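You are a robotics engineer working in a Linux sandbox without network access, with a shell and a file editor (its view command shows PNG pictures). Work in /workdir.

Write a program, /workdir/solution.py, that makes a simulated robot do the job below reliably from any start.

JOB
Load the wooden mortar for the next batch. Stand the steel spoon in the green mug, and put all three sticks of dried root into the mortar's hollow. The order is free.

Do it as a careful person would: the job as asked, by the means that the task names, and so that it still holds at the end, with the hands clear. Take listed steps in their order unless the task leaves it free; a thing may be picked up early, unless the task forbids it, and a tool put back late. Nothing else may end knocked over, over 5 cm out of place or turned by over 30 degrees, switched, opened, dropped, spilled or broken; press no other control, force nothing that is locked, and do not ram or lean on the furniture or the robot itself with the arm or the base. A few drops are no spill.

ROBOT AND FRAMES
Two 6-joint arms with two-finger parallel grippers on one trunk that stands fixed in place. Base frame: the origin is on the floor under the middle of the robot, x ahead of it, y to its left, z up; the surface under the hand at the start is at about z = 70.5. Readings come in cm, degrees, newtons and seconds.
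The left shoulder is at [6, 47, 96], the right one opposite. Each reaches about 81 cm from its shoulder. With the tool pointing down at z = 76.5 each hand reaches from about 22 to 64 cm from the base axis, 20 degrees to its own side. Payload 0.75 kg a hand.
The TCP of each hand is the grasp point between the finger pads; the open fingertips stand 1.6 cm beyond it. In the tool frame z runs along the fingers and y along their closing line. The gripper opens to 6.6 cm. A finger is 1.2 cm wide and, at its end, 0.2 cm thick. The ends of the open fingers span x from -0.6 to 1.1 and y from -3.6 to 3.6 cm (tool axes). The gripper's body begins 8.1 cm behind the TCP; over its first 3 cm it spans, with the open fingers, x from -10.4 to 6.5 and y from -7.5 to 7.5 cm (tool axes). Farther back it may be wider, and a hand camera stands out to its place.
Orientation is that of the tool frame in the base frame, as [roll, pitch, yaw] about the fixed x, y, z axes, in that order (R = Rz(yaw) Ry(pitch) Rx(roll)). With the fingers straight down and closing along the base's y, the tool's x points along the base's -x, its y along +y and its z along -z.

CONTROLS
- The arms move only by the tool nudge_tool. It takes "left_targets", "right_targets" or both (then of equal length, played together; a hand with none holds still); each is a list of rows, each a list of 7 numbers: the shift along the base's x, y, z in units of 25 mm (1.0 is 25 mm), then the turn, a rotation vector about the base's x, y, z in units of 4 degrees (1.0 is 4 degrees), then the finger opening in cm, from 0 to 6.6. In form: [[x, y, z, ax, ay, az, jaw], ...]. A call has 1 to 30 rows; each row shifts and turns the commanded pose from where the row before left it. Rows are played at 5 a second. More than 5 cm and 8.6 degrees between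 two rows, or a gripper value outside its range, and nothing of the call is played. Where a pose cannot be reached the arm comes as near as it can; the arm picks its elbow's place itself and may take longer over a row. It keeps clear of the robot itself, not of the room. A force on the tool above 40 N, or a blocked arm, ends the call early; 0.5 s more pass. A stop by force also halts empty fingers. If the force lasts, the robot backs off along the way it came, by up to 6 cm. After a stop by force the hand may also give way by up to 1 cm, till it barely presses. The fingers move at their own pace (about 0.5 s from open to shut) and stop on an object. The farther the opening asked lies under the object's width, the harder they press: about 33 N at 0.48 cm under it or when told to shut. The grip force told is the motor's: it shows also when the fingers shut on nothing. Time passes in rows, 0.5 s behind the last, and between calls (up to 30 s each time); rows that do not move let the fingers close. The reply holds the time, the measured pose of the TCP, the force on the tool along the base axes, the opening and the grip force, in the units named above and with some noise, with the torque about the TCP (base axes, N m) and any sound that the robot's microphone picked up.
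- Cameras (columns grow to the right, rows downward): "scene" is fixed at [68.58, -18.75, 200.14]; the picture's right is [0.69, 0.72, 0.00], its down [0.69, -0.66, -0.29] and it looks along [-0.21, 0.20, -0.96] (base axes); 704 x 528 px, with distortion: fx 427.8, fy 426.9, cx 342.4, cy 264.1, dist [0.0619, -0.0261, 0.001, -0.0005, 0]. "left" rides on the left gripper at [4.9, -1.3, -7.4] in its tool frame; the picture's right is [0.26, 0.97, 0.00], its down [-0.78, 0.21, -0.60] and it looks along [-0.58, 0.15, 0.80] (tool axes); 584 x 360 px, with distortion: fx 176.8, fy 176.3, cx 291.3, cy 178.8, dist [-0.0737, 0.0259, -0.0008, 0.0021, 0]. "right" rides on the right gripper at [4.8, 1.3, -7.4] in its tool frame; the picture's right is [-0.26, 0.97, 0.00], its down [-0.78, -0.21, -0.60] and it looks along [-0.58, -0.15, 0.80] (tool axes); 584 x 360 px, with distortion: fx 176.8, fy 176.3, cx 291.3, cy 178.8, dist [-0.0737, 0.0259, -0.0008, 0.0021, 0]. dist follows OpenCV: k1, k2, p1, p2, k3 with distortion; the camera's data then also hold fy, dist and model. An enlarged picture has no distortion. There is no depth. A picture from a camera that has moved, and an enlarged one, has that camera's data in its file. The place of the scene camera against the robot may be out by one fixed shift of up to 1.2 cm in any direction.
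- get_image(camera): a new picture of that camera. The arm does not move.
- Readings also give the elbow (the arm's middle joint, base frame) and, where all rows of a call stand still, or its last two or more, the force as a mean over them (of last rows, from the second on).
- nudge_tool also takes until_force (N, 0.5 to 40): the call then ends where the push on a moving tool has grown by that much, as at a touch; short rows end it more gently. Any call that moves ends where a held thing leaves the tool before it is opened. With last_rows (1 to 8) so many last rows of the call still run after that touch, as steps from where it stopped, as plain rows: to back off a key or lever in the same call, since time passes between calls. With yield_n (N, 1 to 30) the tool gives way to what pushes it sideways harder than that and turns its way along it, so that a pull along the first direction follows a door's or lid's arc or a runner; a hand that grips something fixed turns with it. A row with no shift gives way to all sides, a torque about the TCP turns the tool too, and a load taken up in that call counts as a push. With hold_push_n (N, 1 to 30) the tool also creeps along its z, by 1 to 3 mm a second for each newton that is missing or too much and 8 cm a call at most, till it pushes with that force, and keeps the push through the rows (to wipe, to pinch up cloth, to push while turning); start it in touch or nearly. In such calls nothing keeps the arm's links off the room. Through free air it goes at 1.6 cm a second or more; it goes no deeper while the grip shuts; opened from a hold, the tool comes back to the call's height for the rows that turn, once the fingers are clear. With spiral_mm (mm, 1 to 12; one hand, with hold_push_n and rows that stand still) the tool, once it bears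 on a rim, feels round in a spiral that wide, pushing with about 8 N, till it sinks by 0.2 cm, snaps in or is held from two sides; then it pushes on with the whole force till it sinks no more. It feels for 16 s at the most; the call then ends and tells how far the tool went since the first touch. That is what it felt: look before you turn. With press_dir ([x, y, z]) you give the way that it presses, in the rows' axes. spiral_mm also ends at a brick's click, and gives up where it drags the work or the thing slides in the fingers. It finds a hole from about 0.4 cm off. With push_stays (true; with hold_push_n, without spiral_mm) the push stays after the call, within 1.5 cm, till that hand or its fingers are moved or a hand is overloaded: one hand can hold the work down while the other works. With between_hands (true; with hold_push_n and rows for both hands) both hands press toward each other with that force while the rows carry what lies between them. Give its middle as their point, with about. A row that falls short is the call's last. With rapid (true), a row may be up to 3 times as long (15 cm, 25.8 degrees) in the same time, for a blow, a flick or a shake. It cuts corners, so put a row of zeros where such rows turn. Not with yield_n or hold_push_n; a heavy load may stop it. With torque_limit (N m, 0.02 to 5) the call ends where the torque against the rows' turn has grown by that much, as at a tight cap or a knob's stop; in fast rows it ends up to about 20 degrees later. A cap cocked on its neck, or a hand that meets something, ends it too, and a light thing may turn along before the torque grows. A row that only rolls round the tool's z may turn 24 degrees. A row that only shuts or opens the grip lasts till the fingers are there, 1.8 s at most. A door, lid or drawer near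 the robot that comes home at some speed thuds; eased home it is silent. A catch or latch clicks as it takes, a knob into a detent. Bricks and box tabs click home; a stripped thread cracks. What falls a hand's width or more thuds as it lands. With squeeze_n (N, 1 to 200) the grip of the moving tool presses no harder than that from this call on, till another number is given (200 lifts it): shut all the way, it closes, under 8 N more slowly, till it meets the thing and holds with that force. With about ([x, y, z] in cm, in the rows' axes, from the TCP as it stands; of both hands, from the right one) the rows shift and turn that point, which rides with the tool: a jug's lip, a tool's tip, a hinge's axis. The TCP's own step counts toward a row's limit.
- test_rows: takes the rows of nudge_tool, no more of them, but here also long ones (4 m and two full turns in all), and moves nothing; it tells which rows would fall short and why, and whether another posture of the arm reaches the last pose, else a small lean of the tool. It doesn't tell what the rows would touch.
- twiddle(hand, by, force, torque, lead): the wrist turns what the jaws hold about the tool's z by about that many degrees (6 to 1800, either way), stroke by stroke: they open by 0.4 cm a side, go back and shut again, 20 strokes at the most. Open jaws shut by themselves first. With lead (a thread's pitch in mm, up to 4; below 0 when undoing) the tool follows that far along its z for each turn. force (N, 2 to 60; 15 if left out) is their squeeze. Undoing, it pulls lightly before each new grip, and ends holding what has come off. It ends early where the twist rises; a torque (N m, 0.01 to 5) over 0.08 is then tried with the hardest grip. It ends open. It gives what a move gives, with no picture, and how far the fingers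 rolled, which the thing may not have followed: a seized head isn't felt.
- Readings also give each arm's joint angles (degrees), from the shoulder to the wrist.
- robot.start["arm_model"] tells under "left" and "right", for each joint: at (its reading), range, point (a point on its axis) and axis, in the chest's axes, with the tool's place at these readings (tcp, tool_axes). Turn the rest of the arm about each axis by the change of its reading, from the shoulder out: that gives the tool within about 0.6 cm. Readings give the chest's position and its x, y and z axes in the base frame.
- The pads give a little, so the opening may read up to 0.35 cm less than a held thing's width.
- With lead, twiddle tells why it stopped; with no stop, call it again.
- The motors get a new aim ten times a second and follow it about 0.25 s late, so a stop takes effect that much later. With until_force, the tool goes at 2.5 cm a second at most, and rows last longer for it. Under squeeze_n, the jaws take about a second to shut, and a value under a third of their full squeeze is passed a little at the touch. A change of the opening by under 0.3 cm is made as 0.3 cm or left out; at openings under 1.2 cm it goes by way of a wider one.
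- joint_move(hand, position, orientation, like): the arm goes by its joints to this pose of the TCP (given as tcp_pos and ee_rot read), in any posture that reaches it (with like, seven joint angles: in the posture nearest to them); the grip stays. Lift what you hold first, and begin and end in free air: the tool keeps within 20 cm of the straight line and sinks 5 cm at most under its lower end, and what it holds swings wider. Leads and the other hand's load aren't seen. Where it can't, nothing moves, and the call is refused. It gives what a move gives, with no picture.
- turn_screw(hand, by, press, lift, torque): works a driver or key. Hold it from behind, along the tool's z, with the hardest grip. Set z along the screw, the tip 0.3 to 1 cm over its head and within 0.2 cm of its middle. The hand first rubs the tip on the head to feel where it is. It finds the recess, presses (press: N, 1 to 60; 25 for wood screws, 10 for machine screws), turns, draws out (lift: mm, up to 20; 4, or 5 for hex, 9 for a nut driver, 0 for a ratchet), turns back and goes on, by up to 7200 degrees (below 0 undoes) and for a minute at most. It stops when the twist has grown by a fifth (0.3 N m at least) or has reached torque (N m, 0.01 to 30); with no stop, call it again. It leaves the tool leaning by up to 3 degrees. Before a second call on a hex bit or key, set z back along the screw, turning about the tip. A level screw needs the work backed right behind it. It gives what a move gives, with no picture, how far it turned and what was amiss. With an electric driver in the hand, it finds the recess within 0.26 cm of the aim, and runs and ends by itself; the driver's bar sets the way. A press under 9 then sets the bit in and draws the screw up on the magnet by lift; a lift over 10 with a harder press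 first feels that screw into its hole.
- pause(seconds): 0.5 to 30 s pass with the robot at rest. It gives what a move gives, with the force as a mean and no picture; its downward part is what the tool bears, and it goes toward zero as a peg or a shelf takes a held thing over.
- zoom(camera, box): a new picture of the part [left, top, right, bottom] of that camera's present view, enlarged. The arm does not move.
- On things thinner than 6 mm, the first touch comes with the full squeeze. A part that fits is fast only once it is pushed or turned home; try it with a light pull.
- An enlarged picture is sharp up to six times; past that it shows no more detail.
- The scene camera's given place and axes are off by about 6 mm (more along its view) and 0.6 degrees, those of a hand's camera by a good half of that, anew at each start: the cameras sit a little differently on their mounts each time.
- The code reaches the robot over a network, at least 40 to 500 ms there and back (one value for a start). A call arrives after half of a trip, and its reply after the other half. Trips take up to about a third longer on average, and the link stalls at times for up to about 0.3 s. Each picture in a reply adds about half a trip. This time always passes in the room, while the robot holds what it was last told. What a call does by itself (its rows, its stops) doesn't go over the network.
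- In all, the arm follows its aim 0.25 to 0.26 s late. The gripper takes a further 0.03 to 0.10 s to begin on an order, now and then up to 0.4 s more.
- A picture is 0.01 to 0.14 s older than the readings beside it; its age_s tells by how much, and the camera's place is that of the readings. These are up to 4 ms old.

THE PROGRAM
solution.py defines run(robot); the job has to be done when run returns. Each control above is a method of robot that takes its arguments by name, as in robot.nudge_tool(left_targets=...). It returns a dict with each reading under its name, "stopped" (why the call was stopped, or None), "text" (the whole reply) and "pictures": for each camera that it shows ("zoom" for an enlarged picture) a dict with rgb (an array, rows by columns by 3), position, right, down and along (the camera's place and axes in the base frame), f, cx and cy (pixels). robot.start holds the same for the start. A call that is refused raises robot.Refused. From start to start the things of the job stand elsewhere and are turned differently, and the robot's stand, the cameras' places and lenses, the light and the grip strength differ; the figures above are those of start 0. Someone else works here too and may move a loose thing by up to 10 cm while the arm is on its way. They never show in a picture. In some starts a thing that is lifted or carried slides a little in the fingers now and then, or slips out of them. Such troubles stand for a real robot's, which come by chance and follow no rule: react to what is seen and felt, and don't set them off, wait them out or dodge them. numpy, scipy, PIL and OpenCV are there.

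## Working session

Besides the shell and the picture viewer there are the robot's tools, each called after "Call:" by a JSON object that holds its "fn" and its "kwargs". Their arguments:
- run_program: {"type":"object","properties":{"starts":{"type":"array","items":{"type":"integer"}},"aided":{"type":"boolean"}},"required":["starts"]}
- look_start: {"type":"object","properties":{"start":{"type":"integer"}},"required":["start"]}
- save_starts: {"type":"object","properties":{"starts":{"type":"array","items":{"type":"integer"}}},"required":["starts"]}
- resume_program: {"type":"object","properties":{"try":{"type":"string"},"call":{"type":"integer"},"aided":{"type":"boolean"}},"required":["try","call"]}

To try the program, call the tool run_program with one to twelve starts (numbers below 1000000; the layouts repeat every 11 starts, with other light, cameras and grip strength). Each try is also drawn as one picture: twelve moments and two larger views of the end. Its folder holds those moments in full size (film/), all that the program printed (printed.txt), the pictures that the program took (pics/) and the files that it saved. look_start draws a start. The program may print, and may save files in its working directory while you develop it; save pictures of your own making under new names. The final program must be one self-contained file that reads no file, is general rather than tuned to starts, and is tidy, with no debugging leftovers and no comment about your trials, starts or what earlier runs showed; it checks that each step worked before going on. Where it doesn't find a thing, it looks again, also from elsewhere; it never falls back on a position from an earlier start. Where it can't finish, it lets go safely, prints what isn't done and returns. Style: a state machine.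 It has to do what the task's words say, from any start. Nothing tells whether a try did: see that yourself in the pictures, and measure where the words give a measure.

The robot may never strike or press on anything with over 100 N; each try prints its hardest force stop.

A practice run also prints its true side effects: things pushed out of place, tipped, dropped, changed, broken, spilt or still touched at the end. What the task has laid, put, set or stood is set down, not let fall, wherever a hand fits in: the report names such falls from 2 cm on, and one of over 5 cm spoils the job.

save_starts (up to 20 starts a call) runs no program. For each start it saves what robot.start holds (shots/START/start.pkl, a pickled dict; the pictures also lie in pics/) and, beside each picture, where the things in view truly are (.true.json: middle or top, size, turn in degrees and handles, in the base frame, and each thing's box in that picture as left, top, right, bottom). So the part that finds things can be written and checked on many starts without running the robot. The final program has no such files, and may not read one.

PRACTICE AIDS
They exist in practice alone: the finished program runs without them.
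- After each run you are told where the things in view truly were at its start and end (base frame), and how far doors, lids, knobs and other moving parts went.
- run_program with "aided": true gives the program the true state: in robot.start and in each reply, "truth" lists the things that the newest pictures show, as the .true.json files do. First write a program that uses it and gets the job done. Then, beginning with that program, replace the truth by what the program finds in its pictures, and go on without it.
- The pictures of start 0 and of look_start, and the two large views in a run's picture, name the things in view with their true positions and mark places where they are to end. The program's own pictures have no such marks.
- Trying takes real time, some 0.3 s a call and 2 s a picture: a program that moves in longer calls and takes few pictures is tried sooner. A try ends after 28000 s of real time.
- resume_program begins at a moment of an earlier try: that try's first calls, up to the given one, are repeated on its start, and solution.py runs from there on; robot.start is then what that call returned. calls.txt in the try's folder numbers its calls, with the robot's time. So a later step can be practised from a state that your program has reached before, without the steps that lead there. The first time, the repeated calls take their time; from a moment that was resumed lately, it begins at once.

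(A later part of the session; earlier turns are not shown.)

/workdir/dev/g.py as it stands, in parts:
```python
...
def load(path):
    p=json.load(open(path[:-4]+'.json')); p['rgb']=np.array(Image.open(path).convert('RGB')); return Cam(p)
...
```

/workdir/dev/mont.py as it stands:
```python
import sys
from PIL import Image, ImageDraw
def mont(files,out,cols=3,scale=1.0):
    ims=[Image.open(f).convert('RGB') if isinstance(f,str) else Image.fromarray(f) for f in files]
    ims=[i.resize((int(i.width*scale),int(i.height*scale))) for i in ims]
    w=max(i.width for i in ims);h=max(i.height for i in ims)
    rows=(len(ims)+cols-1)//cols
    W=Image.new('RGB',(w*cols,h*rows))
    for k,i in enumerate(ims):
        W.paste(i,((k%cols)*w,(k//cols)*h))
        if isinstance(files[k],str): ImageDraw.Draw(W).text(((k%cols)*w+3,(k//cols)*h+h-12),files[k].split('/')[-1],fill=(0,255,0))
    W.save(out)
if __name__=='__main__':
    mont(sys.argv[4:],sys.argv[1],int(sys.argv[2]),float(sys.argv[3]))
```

```bash
cd /workdir && cat dev/parts/e_world.py dev/parts/f_plan.py
```

```text
# -------------------------------------------------------------------------------------- room

STAND = pose((-4.0, 0.0, 43.0)), np.array([21.0, 60.0, 40.0])
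# Rail, motor, bracket, camera and wrist in the right tool's axes: lowest and highest corner.
HAND_BOXES = (((-1.8, -7.5, -10.2), (1.8, 7.5, -7.8)), ((-6.5, -2.2, -13.5), (2.0, 2.2, -9.8)),
              ((-11.0, -2.2, -14.0), (-6.5, 2.2, -9.8)), ((3.5, 0.3, -9.5), (6.4, 2.5, -7.3)),
              ((-3.5, -2.5, -22.0), (1.3, 2.5, -13.5)))


def box_distance(local, half):
    gap = np.abs(local) - half
    return norm(np.maximum(gap, 0)) + np.minimum(gap.max(-1), 0)


def post_distance(points, top, radius):
    gap = np.stack([norm(points[..., :2] - top[:2]) - radius, points[..., 2] - top[2]], -1)
    return norm(np.maximum(gap, 0)) + np.minimum(gap.max(-1), 0)


def rod_distance(points, start, end, radius):
    along = np.clip((points - start) @ (end - start) / ((end - start) @ (end - start)), 0, 1)
    return norm(points - start - along[..., None] * (end - start)) - radius


def mortar_distance(local):
    return np.maximum(box_distance(local + 10 * UP, np.append(MORTAR_HALF, 10.0)), HOLLOW - norm(local - 0.3 * UP))


def mug_distance(local, with_spoon):
    if with_spoon:
        return post_distance(local, 10 * UP, 9.5)
    handle = box_distance(local - [4.0, 0, -5.5], [MUG_HANDLE - 4.0, 0.8, 4.5])
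    return np.minimum(post_distance(local, np.zeros(3), MUG_RADIUS), handle)


@functools.cache
def hand_points(sign, jaw):
    """Points on the hand in the tool's axes, but for the fingertips, and the room that each needs."""
    fingers = []
    for z in (0.6, -0.4, -1.5, -2.5, -3.6, -5.2, -6.5):
        low, high, inner, outer = (np.interp(-z, -FINGER_SECTIONS[:, 0], values) for values in FINGER_SECTIONS.T[1:])
        fingers += [(x, side * (jaw / 2 + y), z) for side in (-1, 1) for x in (low, high) for y in (inner, outer)]
    body = [point for low, high in HAND_BOXES for point in itertools.product(
        *(np.linspace(a, b, 2 + int((b - a) / 3.1)) for a, b in zip(low, high)))]
    points = np.vstack([fingers, body]) * [1, sign, 1]
    return points, np.interp(-points[:, 2], [-0.6, 6.0], [0.3, 1.0])


class World:
    """What is known of the things on the table."""

    def __init__(self):
        self.mortar = self.mug = self.spoon = None
        self.standing = False
        self.tubs, self.sticks, self.laid = [], [], []

    def obstacles(self, but):
        """Middle, radius and distance function of everything except the thing named by but."""
        yield STAND[0], 65.0, lambda points: box_distance(apply(inverse(STAND[0]), points), STAND[1])
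        for top, radius in self.tubs:
            yield pose(top), radius + 1.5, lambda points: post_distance(points, top + UP, radius + 1.5)
        if self.mortar is not None:
            yield self.mortar, 22.0, lambda points: mortar_distance(apply(inverse(self.mortar), points))
        if self.mug is not None:
            yield self.mug, 9.0, lambda points: mug_distance(apply(inverse(self.mug), points), self.standing)
        for thing in [self.spoon, *self.sticks, *self.laid]:
            if thing and thing is not but:
                yield thing.frame, 10.0, thing.distance

    def distance(self, points, but=None):
        """Distance of points from the table and from what is on it, up to some cm."""
        flat = points.reshape(-1, 3)
        nearest, low, high = points[..., 2] - TABLE, flat[:, :2].min(axis=0), flat[:, :2].max(axis=0)
        for frame, radius, distance in self.obstacles(but):
            if norm(frame[:2, 3] - np.clip(frame[:2, 3], low, high)) < radius + 5:
                nearest = np.minimum(nearest, distance(points))
        return nearest

    def clearance(self, arm, tools, jaws, but=None):
        """For each tool pose, the room that the hand has beyond what it needs; that of the fingers counts most."""
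        shapes = [hand_points(arm.sign, round(float(jaw), 1)) for jaw in np.broadcast_to(jaws, len(tools))]
        points, needed = np.array([shape[0] for shape in shapes]), shapes[0][1]
        room = self.distance(spread_out(tools, points), but) - needed
        return (room * np.interp(-points[0, :, 2], [-0.6, 4.0], [4.0, 1.0])).min(axis=1)

    def lowered(self, frames, points, but):
        """The poses let down until the points rest on something."""
        frames = frames.copy()
        for _ in range(12):
            frames[:, 2, 3] -= self.distance(spread_out(frames, points), but).min(axis=1)
        return frames


# ------------------------------------------------------------------------------------- things

@dataclass
class Grip:
    """A way to hold a thing: the tool's pose in the thing's level frame, and the opening to come in with."""
    tool: np.ndarray
    jaw: float
    cost: float


class Thing:
    """Something to be carried that lies on a level surface; x runs along it."""

    def __init__(self, frame, floor):
        self.frame, self.floor = frame, floor
        self.tries = 0

    @property
    def level(self):
        return pose(self.frame[:3, 3], rot(2, heading(self.frame[:, 0])))

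    def grip(self, station, turn, jaw, cost):
        """The grip with the thing's middle line between the pads and the fingertips just off the surface."""
        tips = np.vstack([(FINGER[0] + [0, self.width / 2, 0]) * [1, side, 1] for side in (-1, 1)])
        height = self.floor + self.tip_gap - (tips @ turn[2]).min() - self.frame[2, 3]
        beside = self.pinch_point(station) - turn[:, 0] * FINGERTIP[0]
        return Grip(pose(beside + turn[:, 2] * (height - beside[2]) / turn[2, 2], turn), jaw, cost)

    def entry(self, tool, jaw):
        """The pose for the open fingers: higher by as much as the lower finger sinks when they open."""
        return shifted(tool, UP * abs(tool[2, 1]) * (jaw - self.width) / 2)

    def resting_places(self, world):
        """Poses on the flat ends of the mortar's top, where the other hand can take over."""
        frames = [world.mortar @ pose((side * x, y, self.rise), rot(2, yaw + turn)) for side in (-1, 1)
                  for x, y, yaw in self.end_places for turn in (0, 180)]
        return np.array([frame for frame in frames if world.distance(apply(frame, self.points) + 1.5 * UP, self).min() > 1.2])


class Stick(Thing):
    name = "stick of root"
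    width, widths = 2.7, (1.5, 4.0)
    rise, tip_gap = STICK_HALF[2], 0.25
    end_places = [(14.0, y, 90) for y in (-5.5, -3, 0, 3, 5.5)] + [(12.5, 7, 135), (12.5, -7, 45), (11.5, 8.5, 0), (11.5, -8.5, 0)]
    points = np.array([(x, y, z) for x in np.linspace(-4.8, 4.8, 7) for y, z in ((-1.4, -0.5), (-0.6, -1.15), (0.6, -1.15), (1.4, -0.5))])

    def distance(self, points):
        return box_distance(apply(inverse(self.frame), points), STICK_HALF - 0.8) - 0.8

    def pinch_point(self, station):
        return np.array([station, 0.0, 0.0])

    def grips(self):
        return [self.grip(station, hand_turn(facing, pitch, roll), jaw,
                          0.06 * station**2 + 0.01 * abs(pitch) + 0.05 * abs(roll) + 0.3 * (6.0 - jaw))
                for station in (-3.0, -1.5, 0.0, 1.5, 3.0) for facing in (0, 180) for pitch in (-28, -14, 0, 14, 24, 34)
                for roll in (-30, -20, -10, 0, 10, 20, 30) for jaw in (6.0, 4.4)]

    def goals(self, world):
        """Resting poses in the hollow, and their cost: the farther a stick could still slide down, the worse."""
        frames = np.array([pose(world.mortar[:3, 3], rot(2, yaw)) @ pose((x, y, 2.0)) for yaw in range(0, 360, 12)
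                           for x in (-2.0, -1.0, 0.0, 1.0, 2.0) for y in (-4.0, -3.0, -1.5, 0.0, 1.5, 3.0, 4.0)])
        frames = world.lowered(frames, self.points, self)
        rise = frames[:, 2, 3] - frames[:, 2, 3].min()
        return frames[rise < 1.6], 0.8 * rise[rise < 1.6]

    def seen_again(self, views, world, radius):
        found = find_sticks(views, around(self.frame, radius + 7), self.floor, world.mortar)
        others = [stick.frame[:3, 3] for stick in world.sticks if stick is not self]
        found = [frame for frame in found if all(norm(frame[:3, 3] - other) > 2.0 for other in others)]
        if not found:
            return None
        frame = min(found, key=lambda frame: norm(frame[:3, 3] - self.frame[:3, 3]))
        return frame if frame[:3, 0] @ self.frame[:3, 0] > 0 else frame @ pose(turn=rot(2, 180))


class Spoon(Thing):
    name = "spoon"
    width, widths = 0.8, (0.08, 1.6)
    rise, tip_gap = SPOON_RISE, -0.15
    end_places = [(13.8, y, 90) for y in (-1.0, 0.0, 1.0)]
    points = np.vstack([SPOON[::2], SPOON[::2] * [1, -1, 1], [[6.3, 0, -0.9]]])

    def distance(self, points):
        handle, neck, bowl = apply(self.frame, [[-9.0, 0, -0.3], [5.5, 0, 0], [7.5, 0, 0]])
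        return np.minimum(rod_distance(points, handle, neck, 0.7), rod_distance(points, neck, bowl, 2.0))

    def pinch_point(self, station):
        """Where the arched handle will be once the first finger has rocked the spoon level."""
        height = self.frame[2, :3] @ [station, 0.0, np.interp(station, SPOON[:, 0], SPOON[:, 2])]
        return np.array([station, 0.7 * self.frame[2, 1] * (self.frame[2, 2] > 0), height])

    def grips(self):
        """Leaning toward the handle's end spares the wrist later; facing that end, the camera sees the bowl."""
        return [self.grip(station, hand_turn(facing, lean if facing == 0 else -lean, roll), 3.6,
                          0.02 * abs(lean - 34) + 0.05 * abs(roll) + 1.0 * (facing == 0) + 0.5 * abs(station + 2))
                for station in (-2.0, -3.0) for facing in (0, 180) for lean in (-10, 0, 10, 18, 26, 34) for roll in (-15, 0, 15)]

    def goals(self, world):
        """Poses in the mug with the bowl's tip on its floor, leaning as the spoon will when let go."""
        frames, costs = [], []
        for yaw, lean, face in itertools.product(range(0, 360, 10), (14, 19, 24), (0, 180)):
            foot = pose(np.append(world.mug[:2, 3], MUG_FLOOR), rot(2, yaw)) @ pose((0.065 * lean, 0, 0))
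            frames.append(foot @ pose(turn=rot(1, 90 - lean) @ rot(0, face)) @ pose((-SPOON[-1, 0], 0, 0)))
            costs.append(0.05 * abs(lean - 19))
        return np.array(frames), np.array(costs)

    def seen_again(self, views, world, radius):
        support, frame = fit_outline(SPOON_OUTLINE, self.frame, views, (0.4, 0.4, 0, 4, 0, 2))
        dbg('again', support, apply(inverse(self.frame), frame[:3, 3]))
        if support < SPOON_SUPPORT:
            support, frame = find_spoon(views, around(self.frame, radius + 10), self.floor,
                                        world.mortar if self.floor == TABLE else None)
        return frame if support > SPOON_SUPPORT else None


# ---------------------------------------------------------------------------------- planning

HIGHEST_COST = 4.0


@dataclass
class Plan:
    """Which arm takes a thing how, and whether it only brings it nearer for the other arm."""
    arm: Arm
    grip: Grip = None
    relay: bool = False
    cost: float = math.inf


def raised(arm, tool, by):
    """The pose higher by so much, drawn toward the shoulder where the arm's reach demands it."""
    inward = unit((arm.shoulder - tool[:3, 3]) * [1, 1, 0])
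    for pull in np.arange(0, 0.35 * by + 0.1, 0.5):
        higher = shifted(tool, UP * by + inward * pull)
        if arm.solve(higher) is not None:
            return higher
    return None


def ranked(world, arm, thing, tools, jaws, costs):
    """Yield cost and index of the tool poses that are free and within reach, the best first."""
    spare = arm.upper + arm.fore - norm(tools[:, :3, 3] - tools[:, :3, 2] * arm.hand - arm.shoulder)
    costs = costs + np.where(spare > 1.0, 0.15 * np.maximum(0, 4.0 - spare), np.inf)
    order, waiting = np.argsort(costs)[:np.isfinite(costs).sum()], []
    for first in range(0, len(order), 24):
        batch = order[first:first + 24]
        for index, room in zip(batch, world.clearance(arm, tools[batch], np.broadcast_to(jaws, len(tools))[batch], thing)):
            q = arm.solve(tools[index]) if room > 0 else None
            if q is not None and q[4] > LEAST_WRIST_BEND + 8 and raised(arm, tools[index], 9.0) is not None:
                heapq.heappush(waiting, (costs[index] + 0.7 * max(0, 1.5 - room) + 0.002 * abs(q[5]), index))
        while waiting and (first + 24 >= len(order) or waiting[0][0] <= costs[order[first + 24]]):
            yield heapq.heappop(waiting)


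def picks(world, arm, thing, grips):
    tools = np.array([thing.entry(thing.level @ grip.tool, grip.jaw) for grip in grips])
    return ranked(world, arm, thing, tools, [grip.jaw for grip in grips], np.array([grip.cost for grip in grips]))


def best_place(world, arm, thing, hold, goals):
    """Cost and tool pose for the best of the goals; hold is the tool's pose in the thing's frame."""
    frames, costs = goals
    for cost, index in ranked(world, arm, thing, frames @ hold, thing.width + 1.4, costs):
        return cost, frames[index] @ hold
    return math.inf, None


def best_plan(world, arm, thing, goals, relay=False):
    best, grips = Plan(arm), thing.grips()
    for cost, index in picks(world, arm, thing, grips):
        if cost >= best.cost or cost > HIGHEST_COST:
            break
        cost += best_place(world, arm, thing, inverse(thing.frame) @ thing.level @ grips[index].tool, goals)[0]
        if cost < best.cost:
            best = Plan(arm, grips[index], relay, cost)
    return best


def relay_goals(world, taker, thing):
    """The places on the mortar's top from which the other arm can finish, and what that costs."""
    frames = thing.resting_places(world) @ pose(turn=rot(0, 180 * (thing.frame[2, 2] < 0)))
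    goals, laid = thing.goals(world), type(thing)(frames[0], MORTAR_TOP)
    costs = np.full(len(frames), np.inf)
    for grip in sorted(laid.grips(), key=lambda grip: grip.cost)[:30]:
        hold = inverse(laid.frame) @ laid.level @ grip.tool
        finish = best_place(world, taker, thing, hold, goals)[0]
        for cost, index in ranked(world, taker, thing, frames @ hold, grip.jaw, np.full(len(frames), grip.cost + finish)):
            costs[index] = min(costs[index], cost)
    return frames, costs


def make_plan(world, robot, thing):
    """The best way to bring a thing to its goal, by one arm if possible; None if there is none."""
    goals = thing.goals(world)
    plan = min((best_plan(world, arm, thing, goals) for arm in robot.arms), key=lambda plan: plan.cost)
    for arm in robot.arms:
        if plan.grip is None and next(picks(world, arm, thing, thing.grips()), None):
            plan = best_plan(world, arm, thing, relay_goals(world, robot.other(arm), thing), relay=True)
    return plan if plan.grip else None
```

```bash
cd /workdir && cat dev/parts/g_move.py dev/parts/h_job.py dev/logger.py dev/rep.py dev/n.sh
```

```text
# ------------------------------------------------------------------------------------- moving

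class Mover:
    """Moves the arms around the things that the world knows of."""

    def __init__(self, robot, world):
        self.robot, self.world = robot, world

    def room(self, arm, tools):
        """Room left by the hand and its load at each of the poses."""
        thing, hold = arm.load or (None, None)
        room = self.world.clearance(arm, tools, max(arm.jaw, arm.width), thing)
        if thing:
            carried = spread_out(tools @ inverse(hold), thing.points)
            room = np.minimum(room, self.world.distance(carried, thing).min(axis=1))
        other = self.robot.other(arm)
        elbow, wrist, tool = other.chain(other.q)
        hand = spread_out(tools, hand_points(arm.sign, OPEN)[0])
        apart = np.minimum(rod_distance(hand, elbow, wrist, 6.0), rod_distance(hand, wrist, tool[:3, 3], 8.0))
        return np.minimum(room, apart.min(axis=1))

    def route(self, arm, goal, step):
        """Joint angles along a way to the goal: straight if there is room, else over the things."""
        for height in (0, 86, 89, 93, 98, 104, 112):
            corners = [raised(arm, tool, max(0.0, height - tool[2, 3])) for tool in (arm.tool, goal)]
            corners[0] = arm.tool if height <= arm.tool[2, 3] else corners[0]
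            if any(corner is None for corner in corners):
                continue
            up = [arm.q] if height <= arm.tool[2, 3] else arm.line(arm.q, corners[0], min(step, 2.0))
            down = arm.line(arm.solve(corners[1]), goal, min(step, 2.0))
            if not up or not down:
                continue
            for over in (arm.line(up[-1], corners[1], step), arm.sweep(up[-1], arm.solve(corners[1]), step)):
                if over:
                    tools = np.array([arm.forward(q) for q in [up[-1], *over]])
                    room = self.room(arm, tools)
                    wanted = [max(room[end], 0.0 if height else -9.0) - 0.2 + 0.2 * norm(tools[:, :3, 3] - tools[end, :3, 3])
                              for end in (0, -1)]
                    if (room >= np.minimum(np.minimum(*wanted), 2.0)).all():
                        return up + over + down
        raise Trouble(f"the {arm.name} arm finds no free way")

    def run(self, arm, path, jaw=None, **options):
        stopped = self.robot.follow({arm: path}, jaw, **options)
        if stopped:
            raise Trouble(stopped)

    def travel(self, arm, goal, jaw=None):
        self.run(arm, self.route(arm, goal, 2.5 if arm.load else 4.0), jaw)
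        dbg('travel', arm.name, *difference(arm.tool, goal))

    def straight(self, arm, goal, step=1.0, jaw=None, **options):
        path = arm.line(arm.q, goal, step) if goal is not None else None
        if path is None:
            raise Trouble(f"the {arm.name} arm cannot move on in a straight line")
        self.run(arm, path, jaw, **options)
        dbg('straight', arm.name, *difference(arm.tool, goal), 'F', arm.force)

    def settle(self, arm, goal, tolerance):
        """Take out what friction has left of the way; returns how far off the tool still is."""
        for _ in range(3):
            if norm(difference(arm.tool, goal)[0]) < tolerance:
                break
            self.straight(arm, goal)
        return norm(difference(arm.tool, goal)[0])

    def grip(self, arm, jaw):
        stopped = self.robot.play({arm: [(arm.aim, jaw)] * 3})
        if stopped:
            raise Trouble(stopped)

    def viewpoint(self, arm, point, turns, bearings, distances):
        """A free pose from which the camera sees the point, at one of the bearings (sideways, forward) from its fingers."""
        eye = np.array([4.85, 1.3 * arm.sign, -7.4])
        for distance, turn, (sideways, forward) in itertools.product(distances, turns, bearings):
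            sight = rot(0, sideways) @ rot(1, -forward) @ UP
            tool = pose(point - turn @ (eye + distance * sight), turn)
            if arm.solve(tool) is not None and self.room(arm, tool[None])[0] > 1.5:
                return tool
        return None


# ---------------------------------------------------------------------------------------- job

WORK_AREA = np.array([18.0, -74.0]), np.array([84.0, 64.0])
# Places from which the hands look over the table, left and right together: x, y, z, yaw, pitch.
SURVEY = (((36, 42, 106, 0, 0), (38, -46, 108, 0, 0)),
          ((32, 16, 110, 0, 0), (42, -38, 98, -20, 15)),
          ((46, 12, 104, 0, 14), (34, -36, 104, 70, 10)),
          ((36, 2, 103, -40, 20), (44, -36, 108, 0, -5)),
          ((42, 32, 108, 10, 25), (30, -18, 110, 0, 0)),
          ((40, 32, 97, -80, 0), (48, -16, 106, 10, 16)),
          ((36, 34, 95, 0, 0), (36, -4, 105, 40, 12)))


def station(place):
    return pose(place[:3], hand_turn(*place[3:]))


class Job:
    """The state machine: each state does one step, checks it and returns the next state."""

    def __init__(self, link):
        self.robot, self.world = Robot(link), World()
        self.mover = Mover(self.robot, self.world)
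        self.thing = self.plan = None
        self.calibrated = False
        self.troubles = 0

    def run(self):
        state = self.survey
        while state:
            try:
                dbg('==', state.__name__)
                state = state()
            except Trouble as trouble:
                print(f"{state.__name__}: {trouble}")
                return

    def park(self, arm):
        home = station(SURVEY[0][self.robot.arms.index(arm)])
        if norm(difference(arm.tool, home)[0]) > 3:
            self.mover.travel(arm, home, OPEN)

    def tour(self, places):
        views = []
        for pair in places:
            paths = {arm: arm.sweep(arm.q, arm.solve(station(place)), 4.0) for arm, place in zip(self.robot.arms, pair)}
            stopped = self.robot.follow(paths, OPEN)
            if stopped:
                raise Trouble(stopped)
            views += [self.robot.picture(arm) for arm in self.robot.arms]
        return views

    def survey(self):
        world = self.world
        if self.calibrated:
            for arm in self.robot.arms:
                self.park(arm)
            self.tour(SURVEY)
            return None
        views = self.tour(SURVEY)
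        dbg('share', calibrate(self.robot.arms, views))
        self.calibrated = True
        world.mortar = find_mortar(views, WORK_AREA)
        for arm in self.robot.arms:
            balance_colours(arm, views, world.mortar)
        world.mug, world.tubs = find_mug(views, WORK_AREA), find_tubs(views)
        world.spoon = Spoon(find_spoon(views, around(world.mortar, 30), MORTAR_TOP)[1], MORTAR_TOP)
        world.sticks = [Stick(frame, TABLE) for frame in find_sticks(views, WORK_AREA, TABLE, world.mortar)]
        return self.choose

    def choose(self):
        world = self.world
        things = [world.spoon] if world.spoon else sorted(world.sticks, key=lambda stick: (-stick.floor, -norm(stick.frame[:2, 3] - world.mortar[:2, 3])))
        for self.thing in things:
            self.plan = make_plan(world, self.robot, self.thing)
            if self.plan:
                dbg('plan', self.thing.name, self.thing.frame[:3, 3], self.plan.arm.name, self.plan.relay, self.plan.cost, self.plan.grip.tool[:3, 2:].T)
                return self.approach
        return self.survey

    def entry(self):
        return self.thing.entry(self.thing.level @ self.plan.grip.tool, self.plan.grip.jaw)

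    def look_again(self, radius):
        """Find the thing anew from where the hand is; tells whether it is still where it was."""
        frame = self.thing.seen_again([self.robot.picture(self.plan.arm)], self.world, radius)
        if frame is None:
            raise Trouble(f"the {self.thing.name} is no longer where it was")
        shift, turn = difference(self.thing.frame, frame)
        dbg('seen', shift, turn)
        self.thing.frame = frame
        return norm(shift) < 1.5 and abs(turn[2]) < 12

    def approach(self):
        arm, entry = self.plan.arm, self.entry()
        self.park(self.robot.other(arm))
        lookout = self.mover.viewpoint(arm, self.thing.frame[:3, 3], [entry[:3, :3]], [(0, 12), (0, 20), (15, 12), (-15, 12), (30, 12), (-30, 12)], (18, 21, 24, 28))
        self.mover.travel(arm, raised(arm, entry, 9.0) if lookout is None else lookout, OPEN)
        return self.grasp if self.look_again(12) else self.choose

    def grasp(self):
        arm, thing, grip, mover = self.plan.arm, self.thing, self.plan.grip, self.mover
        mover.travel(arm, raised(arm, self.entry(), 4.0), OPEN)
        if not self.look_again(4):
            return self.choose
        entry, tool = self.entry(), thing.level @ grip.tool
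        mover.straight(arm, raised(arm, entry, 2.2), jaw=grip.jaw)
        mover.settle(arm, raised(arm, entry, 2.2), 0.5)
        mover.straight(arm, entry, 0.6, until_force=25)
        mover.settle(arm, entry, 0.4)
        if entry[2, 3] > tool[2, 3] + 0.1:
            mover.straight(arm, tool, 0.2, jaw=thing.width + 0.4)
        mover.grip(arm, 0.0)
        dbg('width', arm.width, arm.force, difference(arm.tool, tool)[0])
        if not thing.widths[0] < arm.width < thing.widths[1]:
            raise Trouble(f"the fingers have missed the {thing.name}")
        hold = inverse(thing.frame) @ shifted(arm.tool, tool[:3, 1] * (tool[:3, 1] @ (tool - arm.tool)[:3, 3]))
        arm.load = thing, hold
        self.robot.picture(arm)
        mover.straight(arm, raised(arm, arm.tool, 4.0))
        return self.carry

    def check_hold(self):
        dbg('held', self.plan.arm.width)
        if not self.thing.widths[0] < self.plan.arm.width < self.thing.widths[1]:
            raise Trouble(f"the {self.thing.name} has left the fingers")

    def target(self):
        arm, world = self.plan.arm, self.world
        goals = relay_goals(world, self.robot.other(arm), self.thing) if self.plan.relay else self.thing.goals(world)
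        cost, tool = best_place(world, arm, self.thing, arm.load[1], goals)
        if tool is None:
            raise Trouble(f"there is no way to set the {self.thing.name} down")
        dbg('target', cost, tool[:3, 2:].T)
        return tool

    def carry(self):
        arm, world = self.plan.arm, self.world
        self.check_hold()
        tool = self.target()
        to_mug = self.thing is world.spoon and not self.plan.relay
        site = world.mug if to_mug else world.mortar
        lookout = self.mover.viewpoint(arm, site[:3, 3], [tool[:3, :3]], [(28, 8), (-28, 8)] if to_mug else [(0, 8), (0, 0), (20, 8), (-20, 8)], (19, 22, 25, 28, 32))
        self.mover.travel(arm, lookout)
        self.check_hold()
        view = self.robot.picture(arm)
        if to_mug:
            support, frame = fit_outline(SPOON_OUTLINE, arm.tool @ inverse(arm.load[1]), [view], (0.4, 0.15, 0.3, 6, 4, 1.5))
            dbg('in hand', support, *difference(np.eye(4), arm.load[1] @ inverse(arm.tool) @ frame))
            if support > SPOON_SUPPORT:
                arm.load = self.thing, inverse(frame) @ arm.tool
            found = find_mug([view], around(site, 18))
            dbg('mug moved', *difference(site, found))
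            world.mug = pose(found[:3, 3], site[:3, :3])
        else:
            found = find_mortar([view], around(site, 24), site)
            if found is not None:
                dbg('mortar moved', *difference(site, found))
                world.mortar = found
        return self.place

    def place(self):
        arm, thing, world, mover = self.plan.arm, self.thing, self.world, self.mover
        tool = self.target()
        to_mug = thing is world.spoon and not self.plan.relay
        above = 10.5 if to_mug else 4.0
        mover.travel(arm, raised(arm, tool, above))
        mover.settle(arm, raised(arm, tool, above), 0.4)
        self.check_hold()
        if to_mug:
            self.robot.picture(arm)
            mover.straight(arm, raised(arm, tool, 6.0), 0.8, until_force=25)
        mover.straight(arm, raised(arm, tool, 2.0), 0.8, until_force=25)
        mover.straight(arm, tool, 0.5, until_force=25)
        self.robot.picture(arm)
        frame = tool @ inverse(arm.load[1])
        mover.grip(arm, arm.width + (2.4 if to_mug else 1.4))
        arm.load = None
        if to_mug:
            mover.straight(arm, shifted(arm.tool, -5.0 * arm.tool[:3, 2]))
            mover.straight(arm, raised(arm, arm.tool, 7.0), 2.0, OPEN)
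            world.spoon, world.standing = None, True
        else:
            mover.straight(arm, raised(arm, tool, 3.5))
            mover.straight(arm, raised(arm, tool, 9.0), 2.0, OPEN)
            thing.frame, thing.floor = frame, MORTAR_TOP
            if not self.plan.relay:
                world.sticks.remove(thing)
                world.laid.append(thing)
        self.robot.picture(arm)
        return self.choose


def run(robot):
    Job(robot).run()


import pickle as _pickle, time as _time, traceback as _tb
class _Log:
    def __init__(s, link):
        s.link=link; s.start=link.start; s.Refused=link.Refused; s.calls=[('start',{},link.start)]
    def __getattr__(s,name):
        f=getattr(s.link,name)
        def call(**kw):
            r=f(**kw); s.calls.append((name,kw,r)); return r
        return call
_run=run
_NOTES=open('notes.txt','w')
_LOG=None
def dbg(*a):
    n=len(_LOG.calls)-1 if _LOG else 0
    with np.printoptions(precision=2,suppress=True,linewidth=200): print(f'[{n}]',*a,file=_NOTES,flush=True)
def run(link):
    global _LOG
    _LOG=L=_Log(link); t=_time.process_time()
    try: _run(L)
    finally:
        dbg('cpu',_time.process_time()-t)
        _pickle.dump(L.calls,open('log.pkl','wb'))
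import sys,pickle,glob,os,json,time; sys.path.insert(0,'/workdir/dev')
def dbg(*a):
    with np.printoptions(precision=2,suppress=True,linewidth=200): print(*a)
for _p in sorted(glob.glob('/workdir/dev/parts/*.py')): exec(compile(open(_p).read(),_p,'exec'))
from mont import mont
from g import truth
np.set_printoptions(precision=2,suppress=True,linewidth=220)
class _L: pass
def replay(d,ncal=14):
    calls=pickle.load(open(d+'/log.pkl','rb')); l=_L(); l.start=calls[0][2]; robot=Robot(l); views=[]; T=None
    for n,(name,kw,r) in enumerate(calls[1:],1):
        if 'left_tcp_pos' in r: robot.note(r)
        if name in('get_image','zoom') and kw['camera']!='scene':
            arm=getattr(robot,kw['camera']); v=View(r['pictures']['zoom' if name=='zoom' else arm.name],arm,robot.other(arm)); v.n=n; v.zoomed=name=='zoom'; v.truth=r.get('truth'); v.width=arm.width; views.append(v)
            if len(views)==ncal: robot.share=calibrate(robot.arms,views)
    return robot,views,calls
def startof(d): return int(d.rstrip('/').split('start')[-1])
def rect(v,frame,xr,yr,res,gamma=0.7,grid=None):
    u,w=np.meshgrid(np.arange(xr[0],xr[1],res),np.arange(yr[1],yr[0],-res))
    m=v.project(apply(frame,np.stack([u,w,0*u],-1))).astype(np.float32)
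    im=cv2.remap(v.rgb,m[...,0],m[...,1],cv2.INTER_LINEAR); ok=cv2.remap(v.free,m[...,0],m[...,1],cv2.INTER_NEAREST)
    im=(255*(im/255.)**gamma).astype(np.uint8); im[ok==0]//=3
    if grid:
        for a in np.arange(np.ceil(xr[0]/grid)*grid,xr[1],grid):
            for b in np.arange(np.ceil(yr[0]/grid)*grid,yr[1],grid): cv2.circle(im,(int(round((a-xr[0])/res)),int(round((yr[1]-b)/res))),1,(255,0,0) if a and b else (0,255,255),-1)
    return im
def tpose(t,z=None):
    c=list(t['centre']); c[2]=c[2] if z is None else z; return pose(c,rot(2,t['yaw']))

def fast(s):
    robot,views,calls=replay(f'/workdir/runs/006_start{s}',ncal=0)
    for a,(o,m) in zip(robot.arms,pickle.load(open('/workdir/dev/cal.pkl','rb'))[s]): a.offset,a.mount=o,m
    for v in views: v.place()
    return robot,views
def yawof(F): return heading(F[:3,0])
def wrap(a,p=360): return (a+p/2)%p-p/2
#!/bin/bash
# n.sh rundir from to : notes without noise
grep -v -E "^\[[0-9]+\] (stick|hollow|mug |again|held|==)" runs/$1/notes.txt | grep -v "^ \[" | awk -F'[][]' -v a=$2 -v b=$3 '$2>=a && $2<=b' | cut -c1-150
```

```bash
cd /workdir && ls runs/ && ls runs/008_start34 && tail -n 12 runs/008_start35/calls.txt | cut -c1-300 && cat runs/008_start35/printed.txt && python3 - <<'E'
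import pickle
c=pickle.load(open('runs/008_start35/log.pkl','rb'))
for n in range(len(c)-5,len(c)):
    name,kw,r=c[n]
    print(n,name,{k:(v if k[-7:]!='targets' else [[round(x,2) for x in row] for row in v]) for k,v in kw.items()})
    print('   ',r['text'][:900].replace('\n',' | '))
E
```

```text
002_start0
003_start0
003_start1
003_start14
004_start6
004_start8
005_start6
005_start8
006_start22
006_start23
006_start24
006_start25
006_start26
006_start27
006_start28
006_start29
006_start30
006_start31
006_start32
006_start33
007_start34
007_start35
008_start34
008_start35
008_start36
008_start37
008_start38
008_start39
calls.txt
film
film.png
log.pkl
notes.txt
pics
printed.txt
solution.py
41 75.5 s nudge_tool
42 77.5 s nudge_tool
43 79.3 s nudge_tool
44 79.7 s get_image
45 88.8 s nudge_tool
46 93.6 s nudge_tool
47 94.0 s get_image
48 96.4 s nudge_tool
49 96.8 s get_image
50 98.6 s nudge_tool
51 100.3 s nudge_tool
52 102.3 s nudge_tool
grasp: stopped in row 2 (left hand): the held thing left the tool; the commanded pose is now the measured one
48 nudge_tool {'left_targets': [[-0.01, 0.0, 0.0, -0.01, 0.01, -0.02, 6.6], [0.71, 0.65, -0.77, -0.16, -0.2, 0.04, 6.6], [0.71, 0.59, -0.77, -0.17, -0.21, 0.03, 6.6], [0.0, 0.0, 0.0, 0.0, 0.0, 0.0, 6.6]]}
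    t: 96.4 | left_tcp_pos: [43.76, 49.2, 76.91] | left_ee_rot: [-170.2, 13.5, -88.4] | left_ft_force: [-10.4, -0.4, 7.0] | left_torque: [0.13, 0.35, 0.22] | left_grip_width: 6.6 | left_finger_force: 0.1 | left_joint angles: [4.1, 24.3, 0.0, 121.6, -30.5, 28.9, 120.8] | left_elbow: [23.71, 45.71, 120.89] | right_tcp_pos: [38.13, -45.16, 108.54] | right_ee_rot: [176.3, 1.4, -179.1] | right_ft_force: [-6.7, -1.0, -4.0] | right_torque: [0.05, -0.21, 0.0] | right_grip_width: 6.55 | right_finger_force: 0.0 | right_joint angles: [1.0, -8.0, 0.0, 94.3, 3.7, 92.3, 0.1] | right_elbow: [7.69, -47.02, 126.51] | left joints allow a turn about the tool's z of: [290.0, -50.0] | chest position: [-0.01, -0.0, 95.99] | chest axes: [[1.0, 0.0, 0.0], [0.0, 1.0, 0.0], [0.0, 0.0, 1.0]]
49 get_image {'camera': 'left'}
    taken
50 nudge_tool {'left_targets': [[0.04, -0.07, -0.34, 0.02, -0.03, 0.49, 6.0], [0.03, -0.01, -0.34, 0.04, -0.02, 0.49, 6.0]]}
    t: 98.6 | left_tcp_pos: [43.87, 49.18, 75.21] | left_ee_rot: [-170.0, 14.0, -84.5] | left_ft_force: [-11.0, 2.4, 5.7] | left_torque: [-0.23, -0.26, -0.09] | left_grip_width: 6.0 | left_finger_force: 0.1 | left_joint angles: [4.7, 27.7, 0.0, 120.6, -33.8, 28.3, 128.4] | left_elbow: [25.11, 45.4, 119.8] | right_tcp_pos: [38.15, -45.16, 108.55] | right_ee_rot: [176.4, 1.4, -179.1] | right_ft_force: [-5.7, -0.7, -4.1] | right_torque: [0.1, -0.21, 0.04] | right_grip_width: 6.55 | right_finger_force: 0.0 | right_joint angles: [1.0, -8.0, 0.0, 94.2, 3.7, 92.3, 0.1] | right_elbow: [7.69, -47.02, 126.51] | left joints allow a turn about the tool's z of: [300.0, -40.0] | chest position: [-0.01, -0.0, 95.99] | chest axes: [[1.0, 0.0, 0.0], [0.0, 1.0, 0.0], [0.0, 0.0, 1.0]]
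51 nudge_tool {'left_targets': [[-0.01, 0.03, -0.23, -0.02, 0.01, 0.02, 6.0], [0.01, 0.03, -0.21, -0.0, -0.01, 0.03, 6.0], [0.01, 0.01, -0.21, -0.0, -0.01, 0.02, 6.0], [0.01, 0.0, -0.21, -0.0, -0.01, 0.01, 6.0]], 'until_force': 25}
    t: 100.3 | left_tcp_pos: [43.83, 49.27, 73.06] | left_ee_rot: [-170.0, 13.6, -84.1] | left_ft_force: [-9.0, -0.3, 7.5] | left_torque: [0.19, 0.29, 0.12] | left_grip_width: 6.0 | left_finger_force: 0.1 | left_joint angles: [4.4, 31.3, 0.0, 120.3, -37.1, 25.4, 132.4] | left_elbow: [26.61, 45.39, 118.59] | right_tcp_pos: [38.16, -45.16, 108.56] | right_ee_rot: [176.4, 1.4, -179.0] | right_ft_force: [-5.2, -0.7, -2.9] | right_torque: [0.08, -0.17, 0.04] | right_grip_width: 6.55 | right_finger_force: 0.2 | right_joint angles: [1.0, -7.9, 0.0, 94.2, 3.6, 92.3, 0.1] | right_elbow: [7.79, -47.0, 126.51] | left joints allow a turn about the tool's z of: [310.0, -40.0] | chest position: [-0.01, -0.0, 95.99] | chest axes: [[1.0, 0.0, 0.0], [0.0, 1.0, 0.0], [0.0, 0.0, 1.0]]
52 nudge_tool {'left_targets': [[0.02, -0.07, -0.07, 0.04, -0.0, -0.1, 3.1], [0.03, -0.01, -0.05, 0.04, -0.02, -0.03, 3.1]]}
    t: 102.3 | left_tcp_pos: [44.14, 49.27, 73.03] | left_ee_rot: [-169.5, 14.2, -84.4] | left_ft_force: [-1.4, 0.1, 3.8] | left_torque: [-0.17, -0.19, 0.02] | left_grip_width: 3.08 | left_finger_force: 30.7 | left_joint angles: [4.6, 31.6, 0.0, 119.9, -38.8, 25.4, 133.7] | left_elbow: [26.69, 45.3, 118.41] | right_tcp_pos: [38.16, -45.16, 108.56] | right_ee_rot: [176.4, 1.4, -179.0] | right_ft_force: [1.6, 0.7, 2.1] | right_torque: [0.04, 0.18, 0.0] | right_grip_width: 6.55 | right_finger_force: 0.0 | right_joint angles: [1.0, -7.9, 0.0, 94.2, 3.6, 92.3, 0.1] | right_elbow: [7.79, -47.0, 126.51] | left joints allow a turn about the tool's z of: [310.0, -40.0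] | chest position: [-0.02, -0.01, 95.99] | chest axes: [[1.0, 0.0, 0.0001], [0.0, 1.0, 0.0001], [-0.0001, -0.0001, 1.0]] | stopped in row 2 (left hand): the held thing left the tool; the commanded pose is now the measured one
```

```bash
cd /workdir && dev/n.sh 008_start34 0 200 | head -150
```

```text
[21] share 0.9787021630615641
[21] spoon 83.0 [0.66 0.59 0.46 0.44]
[21] plan spoon [ 42.53 -22.51  84.06] right False 0.6238117021651944 [[ 0.31 -0.   -0.95]
[22] travel left [-0.13  0.1  -0.09] [ 0.33  0.62 -0.36]
[23] travel right [ 0.21  0.25 -0.21] [-0.14 -0.29  0.5 ]
[24] seen [ 0.04 -0.05  0.01] [-2.65 -2.66  0.25]
[25] travel right [0.07 0.18 0.32] [ 0.32 -0.69  0.07]
[26] seen [-0.02  0.02 -0.01] [-0.55 -0.5   0.17]
[27] straight right [ 0.13 -0.02 -0.35] [-0.34  0.35  0.02] F [4.7 1.7 5. ]
[28] straight right [-0.02 -0.03 -0.12] [-0.21  0.49 -0.25] F [5.3 4.  8. ]
[29] width 0.76 [6.8 7.  8.7] [ 0.13 -0.17 -0.15]
[31] straight right [-0.13  0.15  0.65] [ 0.43 -0.56  0.16] F [-2.3 -1.5 -8.2]
[31] target 0.28265485236600213 [[  0.     0.83  -0.56]
[32] travel right [ 0.07 -0.49 -1.36] [-1.27  0.22 -1.5 ]
[33] in hand 0.4380691628266615 [ 0.41  0.03 -0.62] [4.27 5.74 2.31]
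[33] target 0.2820023861480647 [[  0.     0.83  -0.56]
[34] travel right [-0.03  0.27  0.33] [ 0.38 -0.05 -0.16]
[35] straight right [-0.08  0.04  0.03] [ 0.36 -0.36  0.22] F [11.2 -3.7 -5.8]
[37] straight right [ 0.09 -0.07 -0.04] [-0.23  0.34  0.13] F [ 3.8 -0.7  5. ]
[38] straight right [ 0.09 -0.04 -0.05] [-0.31 -0.04  0.02] F [-5.1  2.1  5.7]
[39] straight right [ 0.04 -0.02 -0.04] [0.04 0.18 0.03] F [-8.8  0.9  5.5]
[42] straight right [-0.01 -0.02  0.09] [-0.06 -0.37 -0.18] F [-2.9  2.5 -9.5]
[43] straight right [-0.09  0.06  0.02] [-0.11  0.24 -0.02] F [-2.5  1.8 -8.6]
[44] plan stick of root [39.4  36.6  71.65] left True 1.6580383909689411 [[-0.24 -0.17 -0.96]
[45] travel right [-0.32  0.12  0.02] [0.17 1.52 0.91]
[46] travel left [ 0.36 -0.18  0.97] [-0.63 -1.48 -0.36]
[47] seen [-1.2 -0.2  0. ] [0. 0. 0.]
[48] travel left [ 0.02  0.29 -0.06] [ 0.08 -0.01  0.12]
[49] seen [1.2 0.2 0. ] [0. 0. 0.]
[50] straight left [ 0.19 -0.09 -0.11] [0.3  0.01 0.32] F [-9.4  0.5  6.2]
[51] straight left [-0.04 -0.02  0.06] [ 0.13  0.15 -0.23] F [-8.9  1.9  7.8]
[52] straight left [-0.12 -0.02 -0.  ] [-0.06  0.06 -0.08] F [-11.5   2.8   4.4]
[53] width 2.94 [-1.2  1.7  6.1] [-0.11  0.01  0.05]
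[55] straight left [ 0.07 -0.06  0.2 ] [-0.3  -0.35 -0.24] F [ 8.5 -2.1 -8.4]
[55] target 1.0169305562618236 [[ -0.05  -0.29  -0.96]
[56] travel left [-0.39 -0.14  0.54] [-1.53  0.81  0.09]
[57] mortar moved [ 0.21 -0.16  0.  ] [0. 0. 0.]
[57] target 1.0507312686848722 [[ -0.05  -0.29  -0.96]
[58] travel left [-0.07  0.02  0.18] [-0.12  0.52  0.02]
[59] straight left [ 0.11 -0.15  0.27] [-0.62 -0.21 -0.12] F [-8.1 14.5  1.8]
[60] straight left [-0.02 -0.02 -0.26] [ 0.13 -0.06  0.04] F [ 1.7 -3.1  5.5]
[63] straight left [-0.16  0.3  -0.02] [ 0.08  0.3  -0.19] F [-0.1  1.3 -5.4]
[64] straight left [-0.08  0.06  0.53] [-0.42 -0.32 -0.29] F [-0.4  0.  -7.1]
[65] plan stick of root [ 28.44 -11.79  84.15] right False 0.6091431771376878 [[ 0.   0.  -1. ]
[66] travel left [ 0.04  0.03 -1.88] [ 2.85 -0.52  0.3 ]
[67] travel right [0.41 0.3  0.38] [ 0.83 -0.59  0.26]
[68] seen [ 0.4 -0.   0. ] [-0.   -0.   -2.47]
[69] travel right [-0.02  0.07 -0.25] [ 0.02  0.07 -0.26]
[70] seen [-0.2 -0.   0. ] [0. 0. 4.]
[71] straight right [ 0.08 -0.03  0.06] [-0.05 -0.06  0.31] F [2.6 3.  5.6]
[72] straight right [-0.05  0.12 -0.03] [-0.14 -0.04 -0.1 ] F [1.6 5.1 6.7]
[73] width 3.0 [4.  5.2 8.8] [-0.1   0.15  0.19]
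[75] straight right [ 0.05 -0.01  0.2 ] [ 0.39 -0.47 -0.07] F [-1.6 -2.2 -9.1]
[75] target 0.5616080925336439 [[ 0.    0.   -1.  ]
[76] travel right [-0.02 -0.39  0.21] [-0.13 -0.14 -0.01]
[77] mortar moved [-0.06  0.12  0.  ] [0. 0. 0.]
[77] target 0.5613434671103229 [[ 0.    0.   -1.  ]
[78] travel right [ 0.18  0.37 -0.18] [-0.22  0.23 -0.15]
[79] straight right [0.05 0.06 0.16] [ 0.16 -0.1  -0.14] F [-15.5 -17.2   1.5]
[80] straight right [-0.01 -0.03 -0.1 ] [ 0.09 -0.02  0.35] F [5.2 3.4 5.1]
[81] straight right [ 0.06  0.05 -0.03] [0.01 0.03 0.04] F [4.1 5.5 4.4]
[84] straight right [-0.1  -0.06  0.39] [ 0.32 -0.52  0.05] F [-2.7 -2.8 -9.4]
[85] straight right [-0.23 -0.04  0.07] [0.23 0.13 0.01] F [-2.1 -3.1 -8.5]
[86] plan stick of root [47.   27.8  71.65] left False 2.675275589851444 [[ 0.47 -0.   -0.88]
[87] travel right [-0.28 -0.46 -1.45] [-1.69  1.41 -0.08]
[88] travel left [ 0.31 -0.34  1.02] [-1.15 -2.53 -0.52]
[89] seen [ 0.4 -0.   0. ] [0. 0. 0.]
[90] travel left [ 0.2  -0.03  0.33] [-0.45 -0.78  0.27]
[91] seen [-0.2 -0.2  0. ] [0. 0. 0.]
[92] straight left [-0.16  0.02 -0.43] [ 0.28  0.57 -0.19] F [-6.4  5.7  5. ]
[93] straight left [0.09 0.09 0.  ] [ 0.16 -0.02  0.21] F [-10.2   7.    6.5]
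[94] width 3.02 [-8.9  6.6  7.5] [0.03 0.1  0.04]
[96] straight left [0.11 0.02 0.41] [-0.27 -0.64  0.1 ] F [11.3 -6.2 -9.9]
[96] target 2.206079018472029 [[ 0.31 -0.35 -0.88]
[97] travel left [-0.46  0.01  0.15] [-1.77  1.94 -0.15]
[98] mortar moved [-0.02  0.1   0.  ] [0. 0. 0.]
[98] target 2.206084731104435 [[ 0.31 -0.35 -0.88]
[99] travel left [ 0.15 -0.22  0.21] [-0.07 -0.31  0.11]
[100] straight left [-0.06  0.01 -0.02] [-0.16 -0.07  0.24] F [-9.4 15.3  3.7]
[101] straight left [ 0.07 -0.02 -0.01] [ 0.26  0.1  -0.26] F [ 2.  -2.7  4.8]
[104] straight left [-0.05  0.12  0.85] [-0.51 -0.23 -0.18] F [-0.8  1.1 -7.4]
[105] straight left [-0.12  0.16 -0.02] [-0.09 -0.09 -0.2 ] F [ 0.6  0.  -7.2]
[106] plan stick of root [37.6  25.6  71.65] left False 2.863920812625383 [[ 0.41  0.16 -0.9 ]
[109] travel left [ 0.16  0.11 -1.75] [1.37 0.44 1.21]
[110] seen [-0.2 -6.2  0. ] [0. 0. 0.]
[110] plan stick of root [37.4  19.4  71.65] left False 3.132071725396965 [[-0.24 -0.33 -0.91]
[112] travel left [-0.03 -0.19 -0.06] [ 1.77 -0.62 -0.17]
[113] seen [-0.6  0.2  0. ] [0. 0. 0.]
[114] travel left [ 0.13 -0.03 -0.21] [ 0.16  0.33 -0.13]
[115] seen [-0. -0.  0.] [0. 0. 0.]
[116] straight left [ 0.   -0.08  0.04] [-0.17  0.05  0.01] F [-7.5  6.2  6.7]
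[117] straight left [-0.06  0.04  0.04] [-0.07 -0.01  0.06] F [-6.1  5.5  7. ]
[118] straight left [-0.13  0.16 -0.05] [0.45 0.24 0.18] F [-2.1  0.6  5.6]
[119] width 2.53 [-3.   3.1  5.9] [-0.14  0.14 -0.02]
[121] straight left [ 0.09 -0.18  0.18] [-0.39 -0.15 -0.47] F [  8.5  -7.5 -10.5]
[121] target 1.7587303761055635 [[ 0.39 -0.14 -0.91]
[122] travel left [-0.26  0.24  0.93] [-0.59 -0.18  0.22]
[123] mortar moved [-0.19  0.26  0.  ] [0. 0. 0.]
[123] target 1.6864037369230722 [[ 0.39 -0.14 -0.91]
[124] travel left [ 0.19 -0.02  0.04] [ 0.21 -0.41 -0.03]
[125] straight left [ 0.17 -0.25  0.09] [-0.4  -0.35 -0.16] F [-5.   6.9  4. ]
[126] straight left [-0.11  0.01 -0.2 ] [0.25 0.53 0.11] F [ 2.2 -4.2  3.6]
[129] straight left [-0.07  0.05  0.94] [-0.52 -0.36 -0.07] F [-0.1  0.2 -7.8]
[130] straight left [-0.19  0.31  0.08] [ 0.1  -0.07  0.15] F [ 1.8 -1.  -7.5]
[132] travel left [-0.23  0.29 -2.22] [ 1.57  1.67 -0.58]
[153] cpu 29.547246457
```

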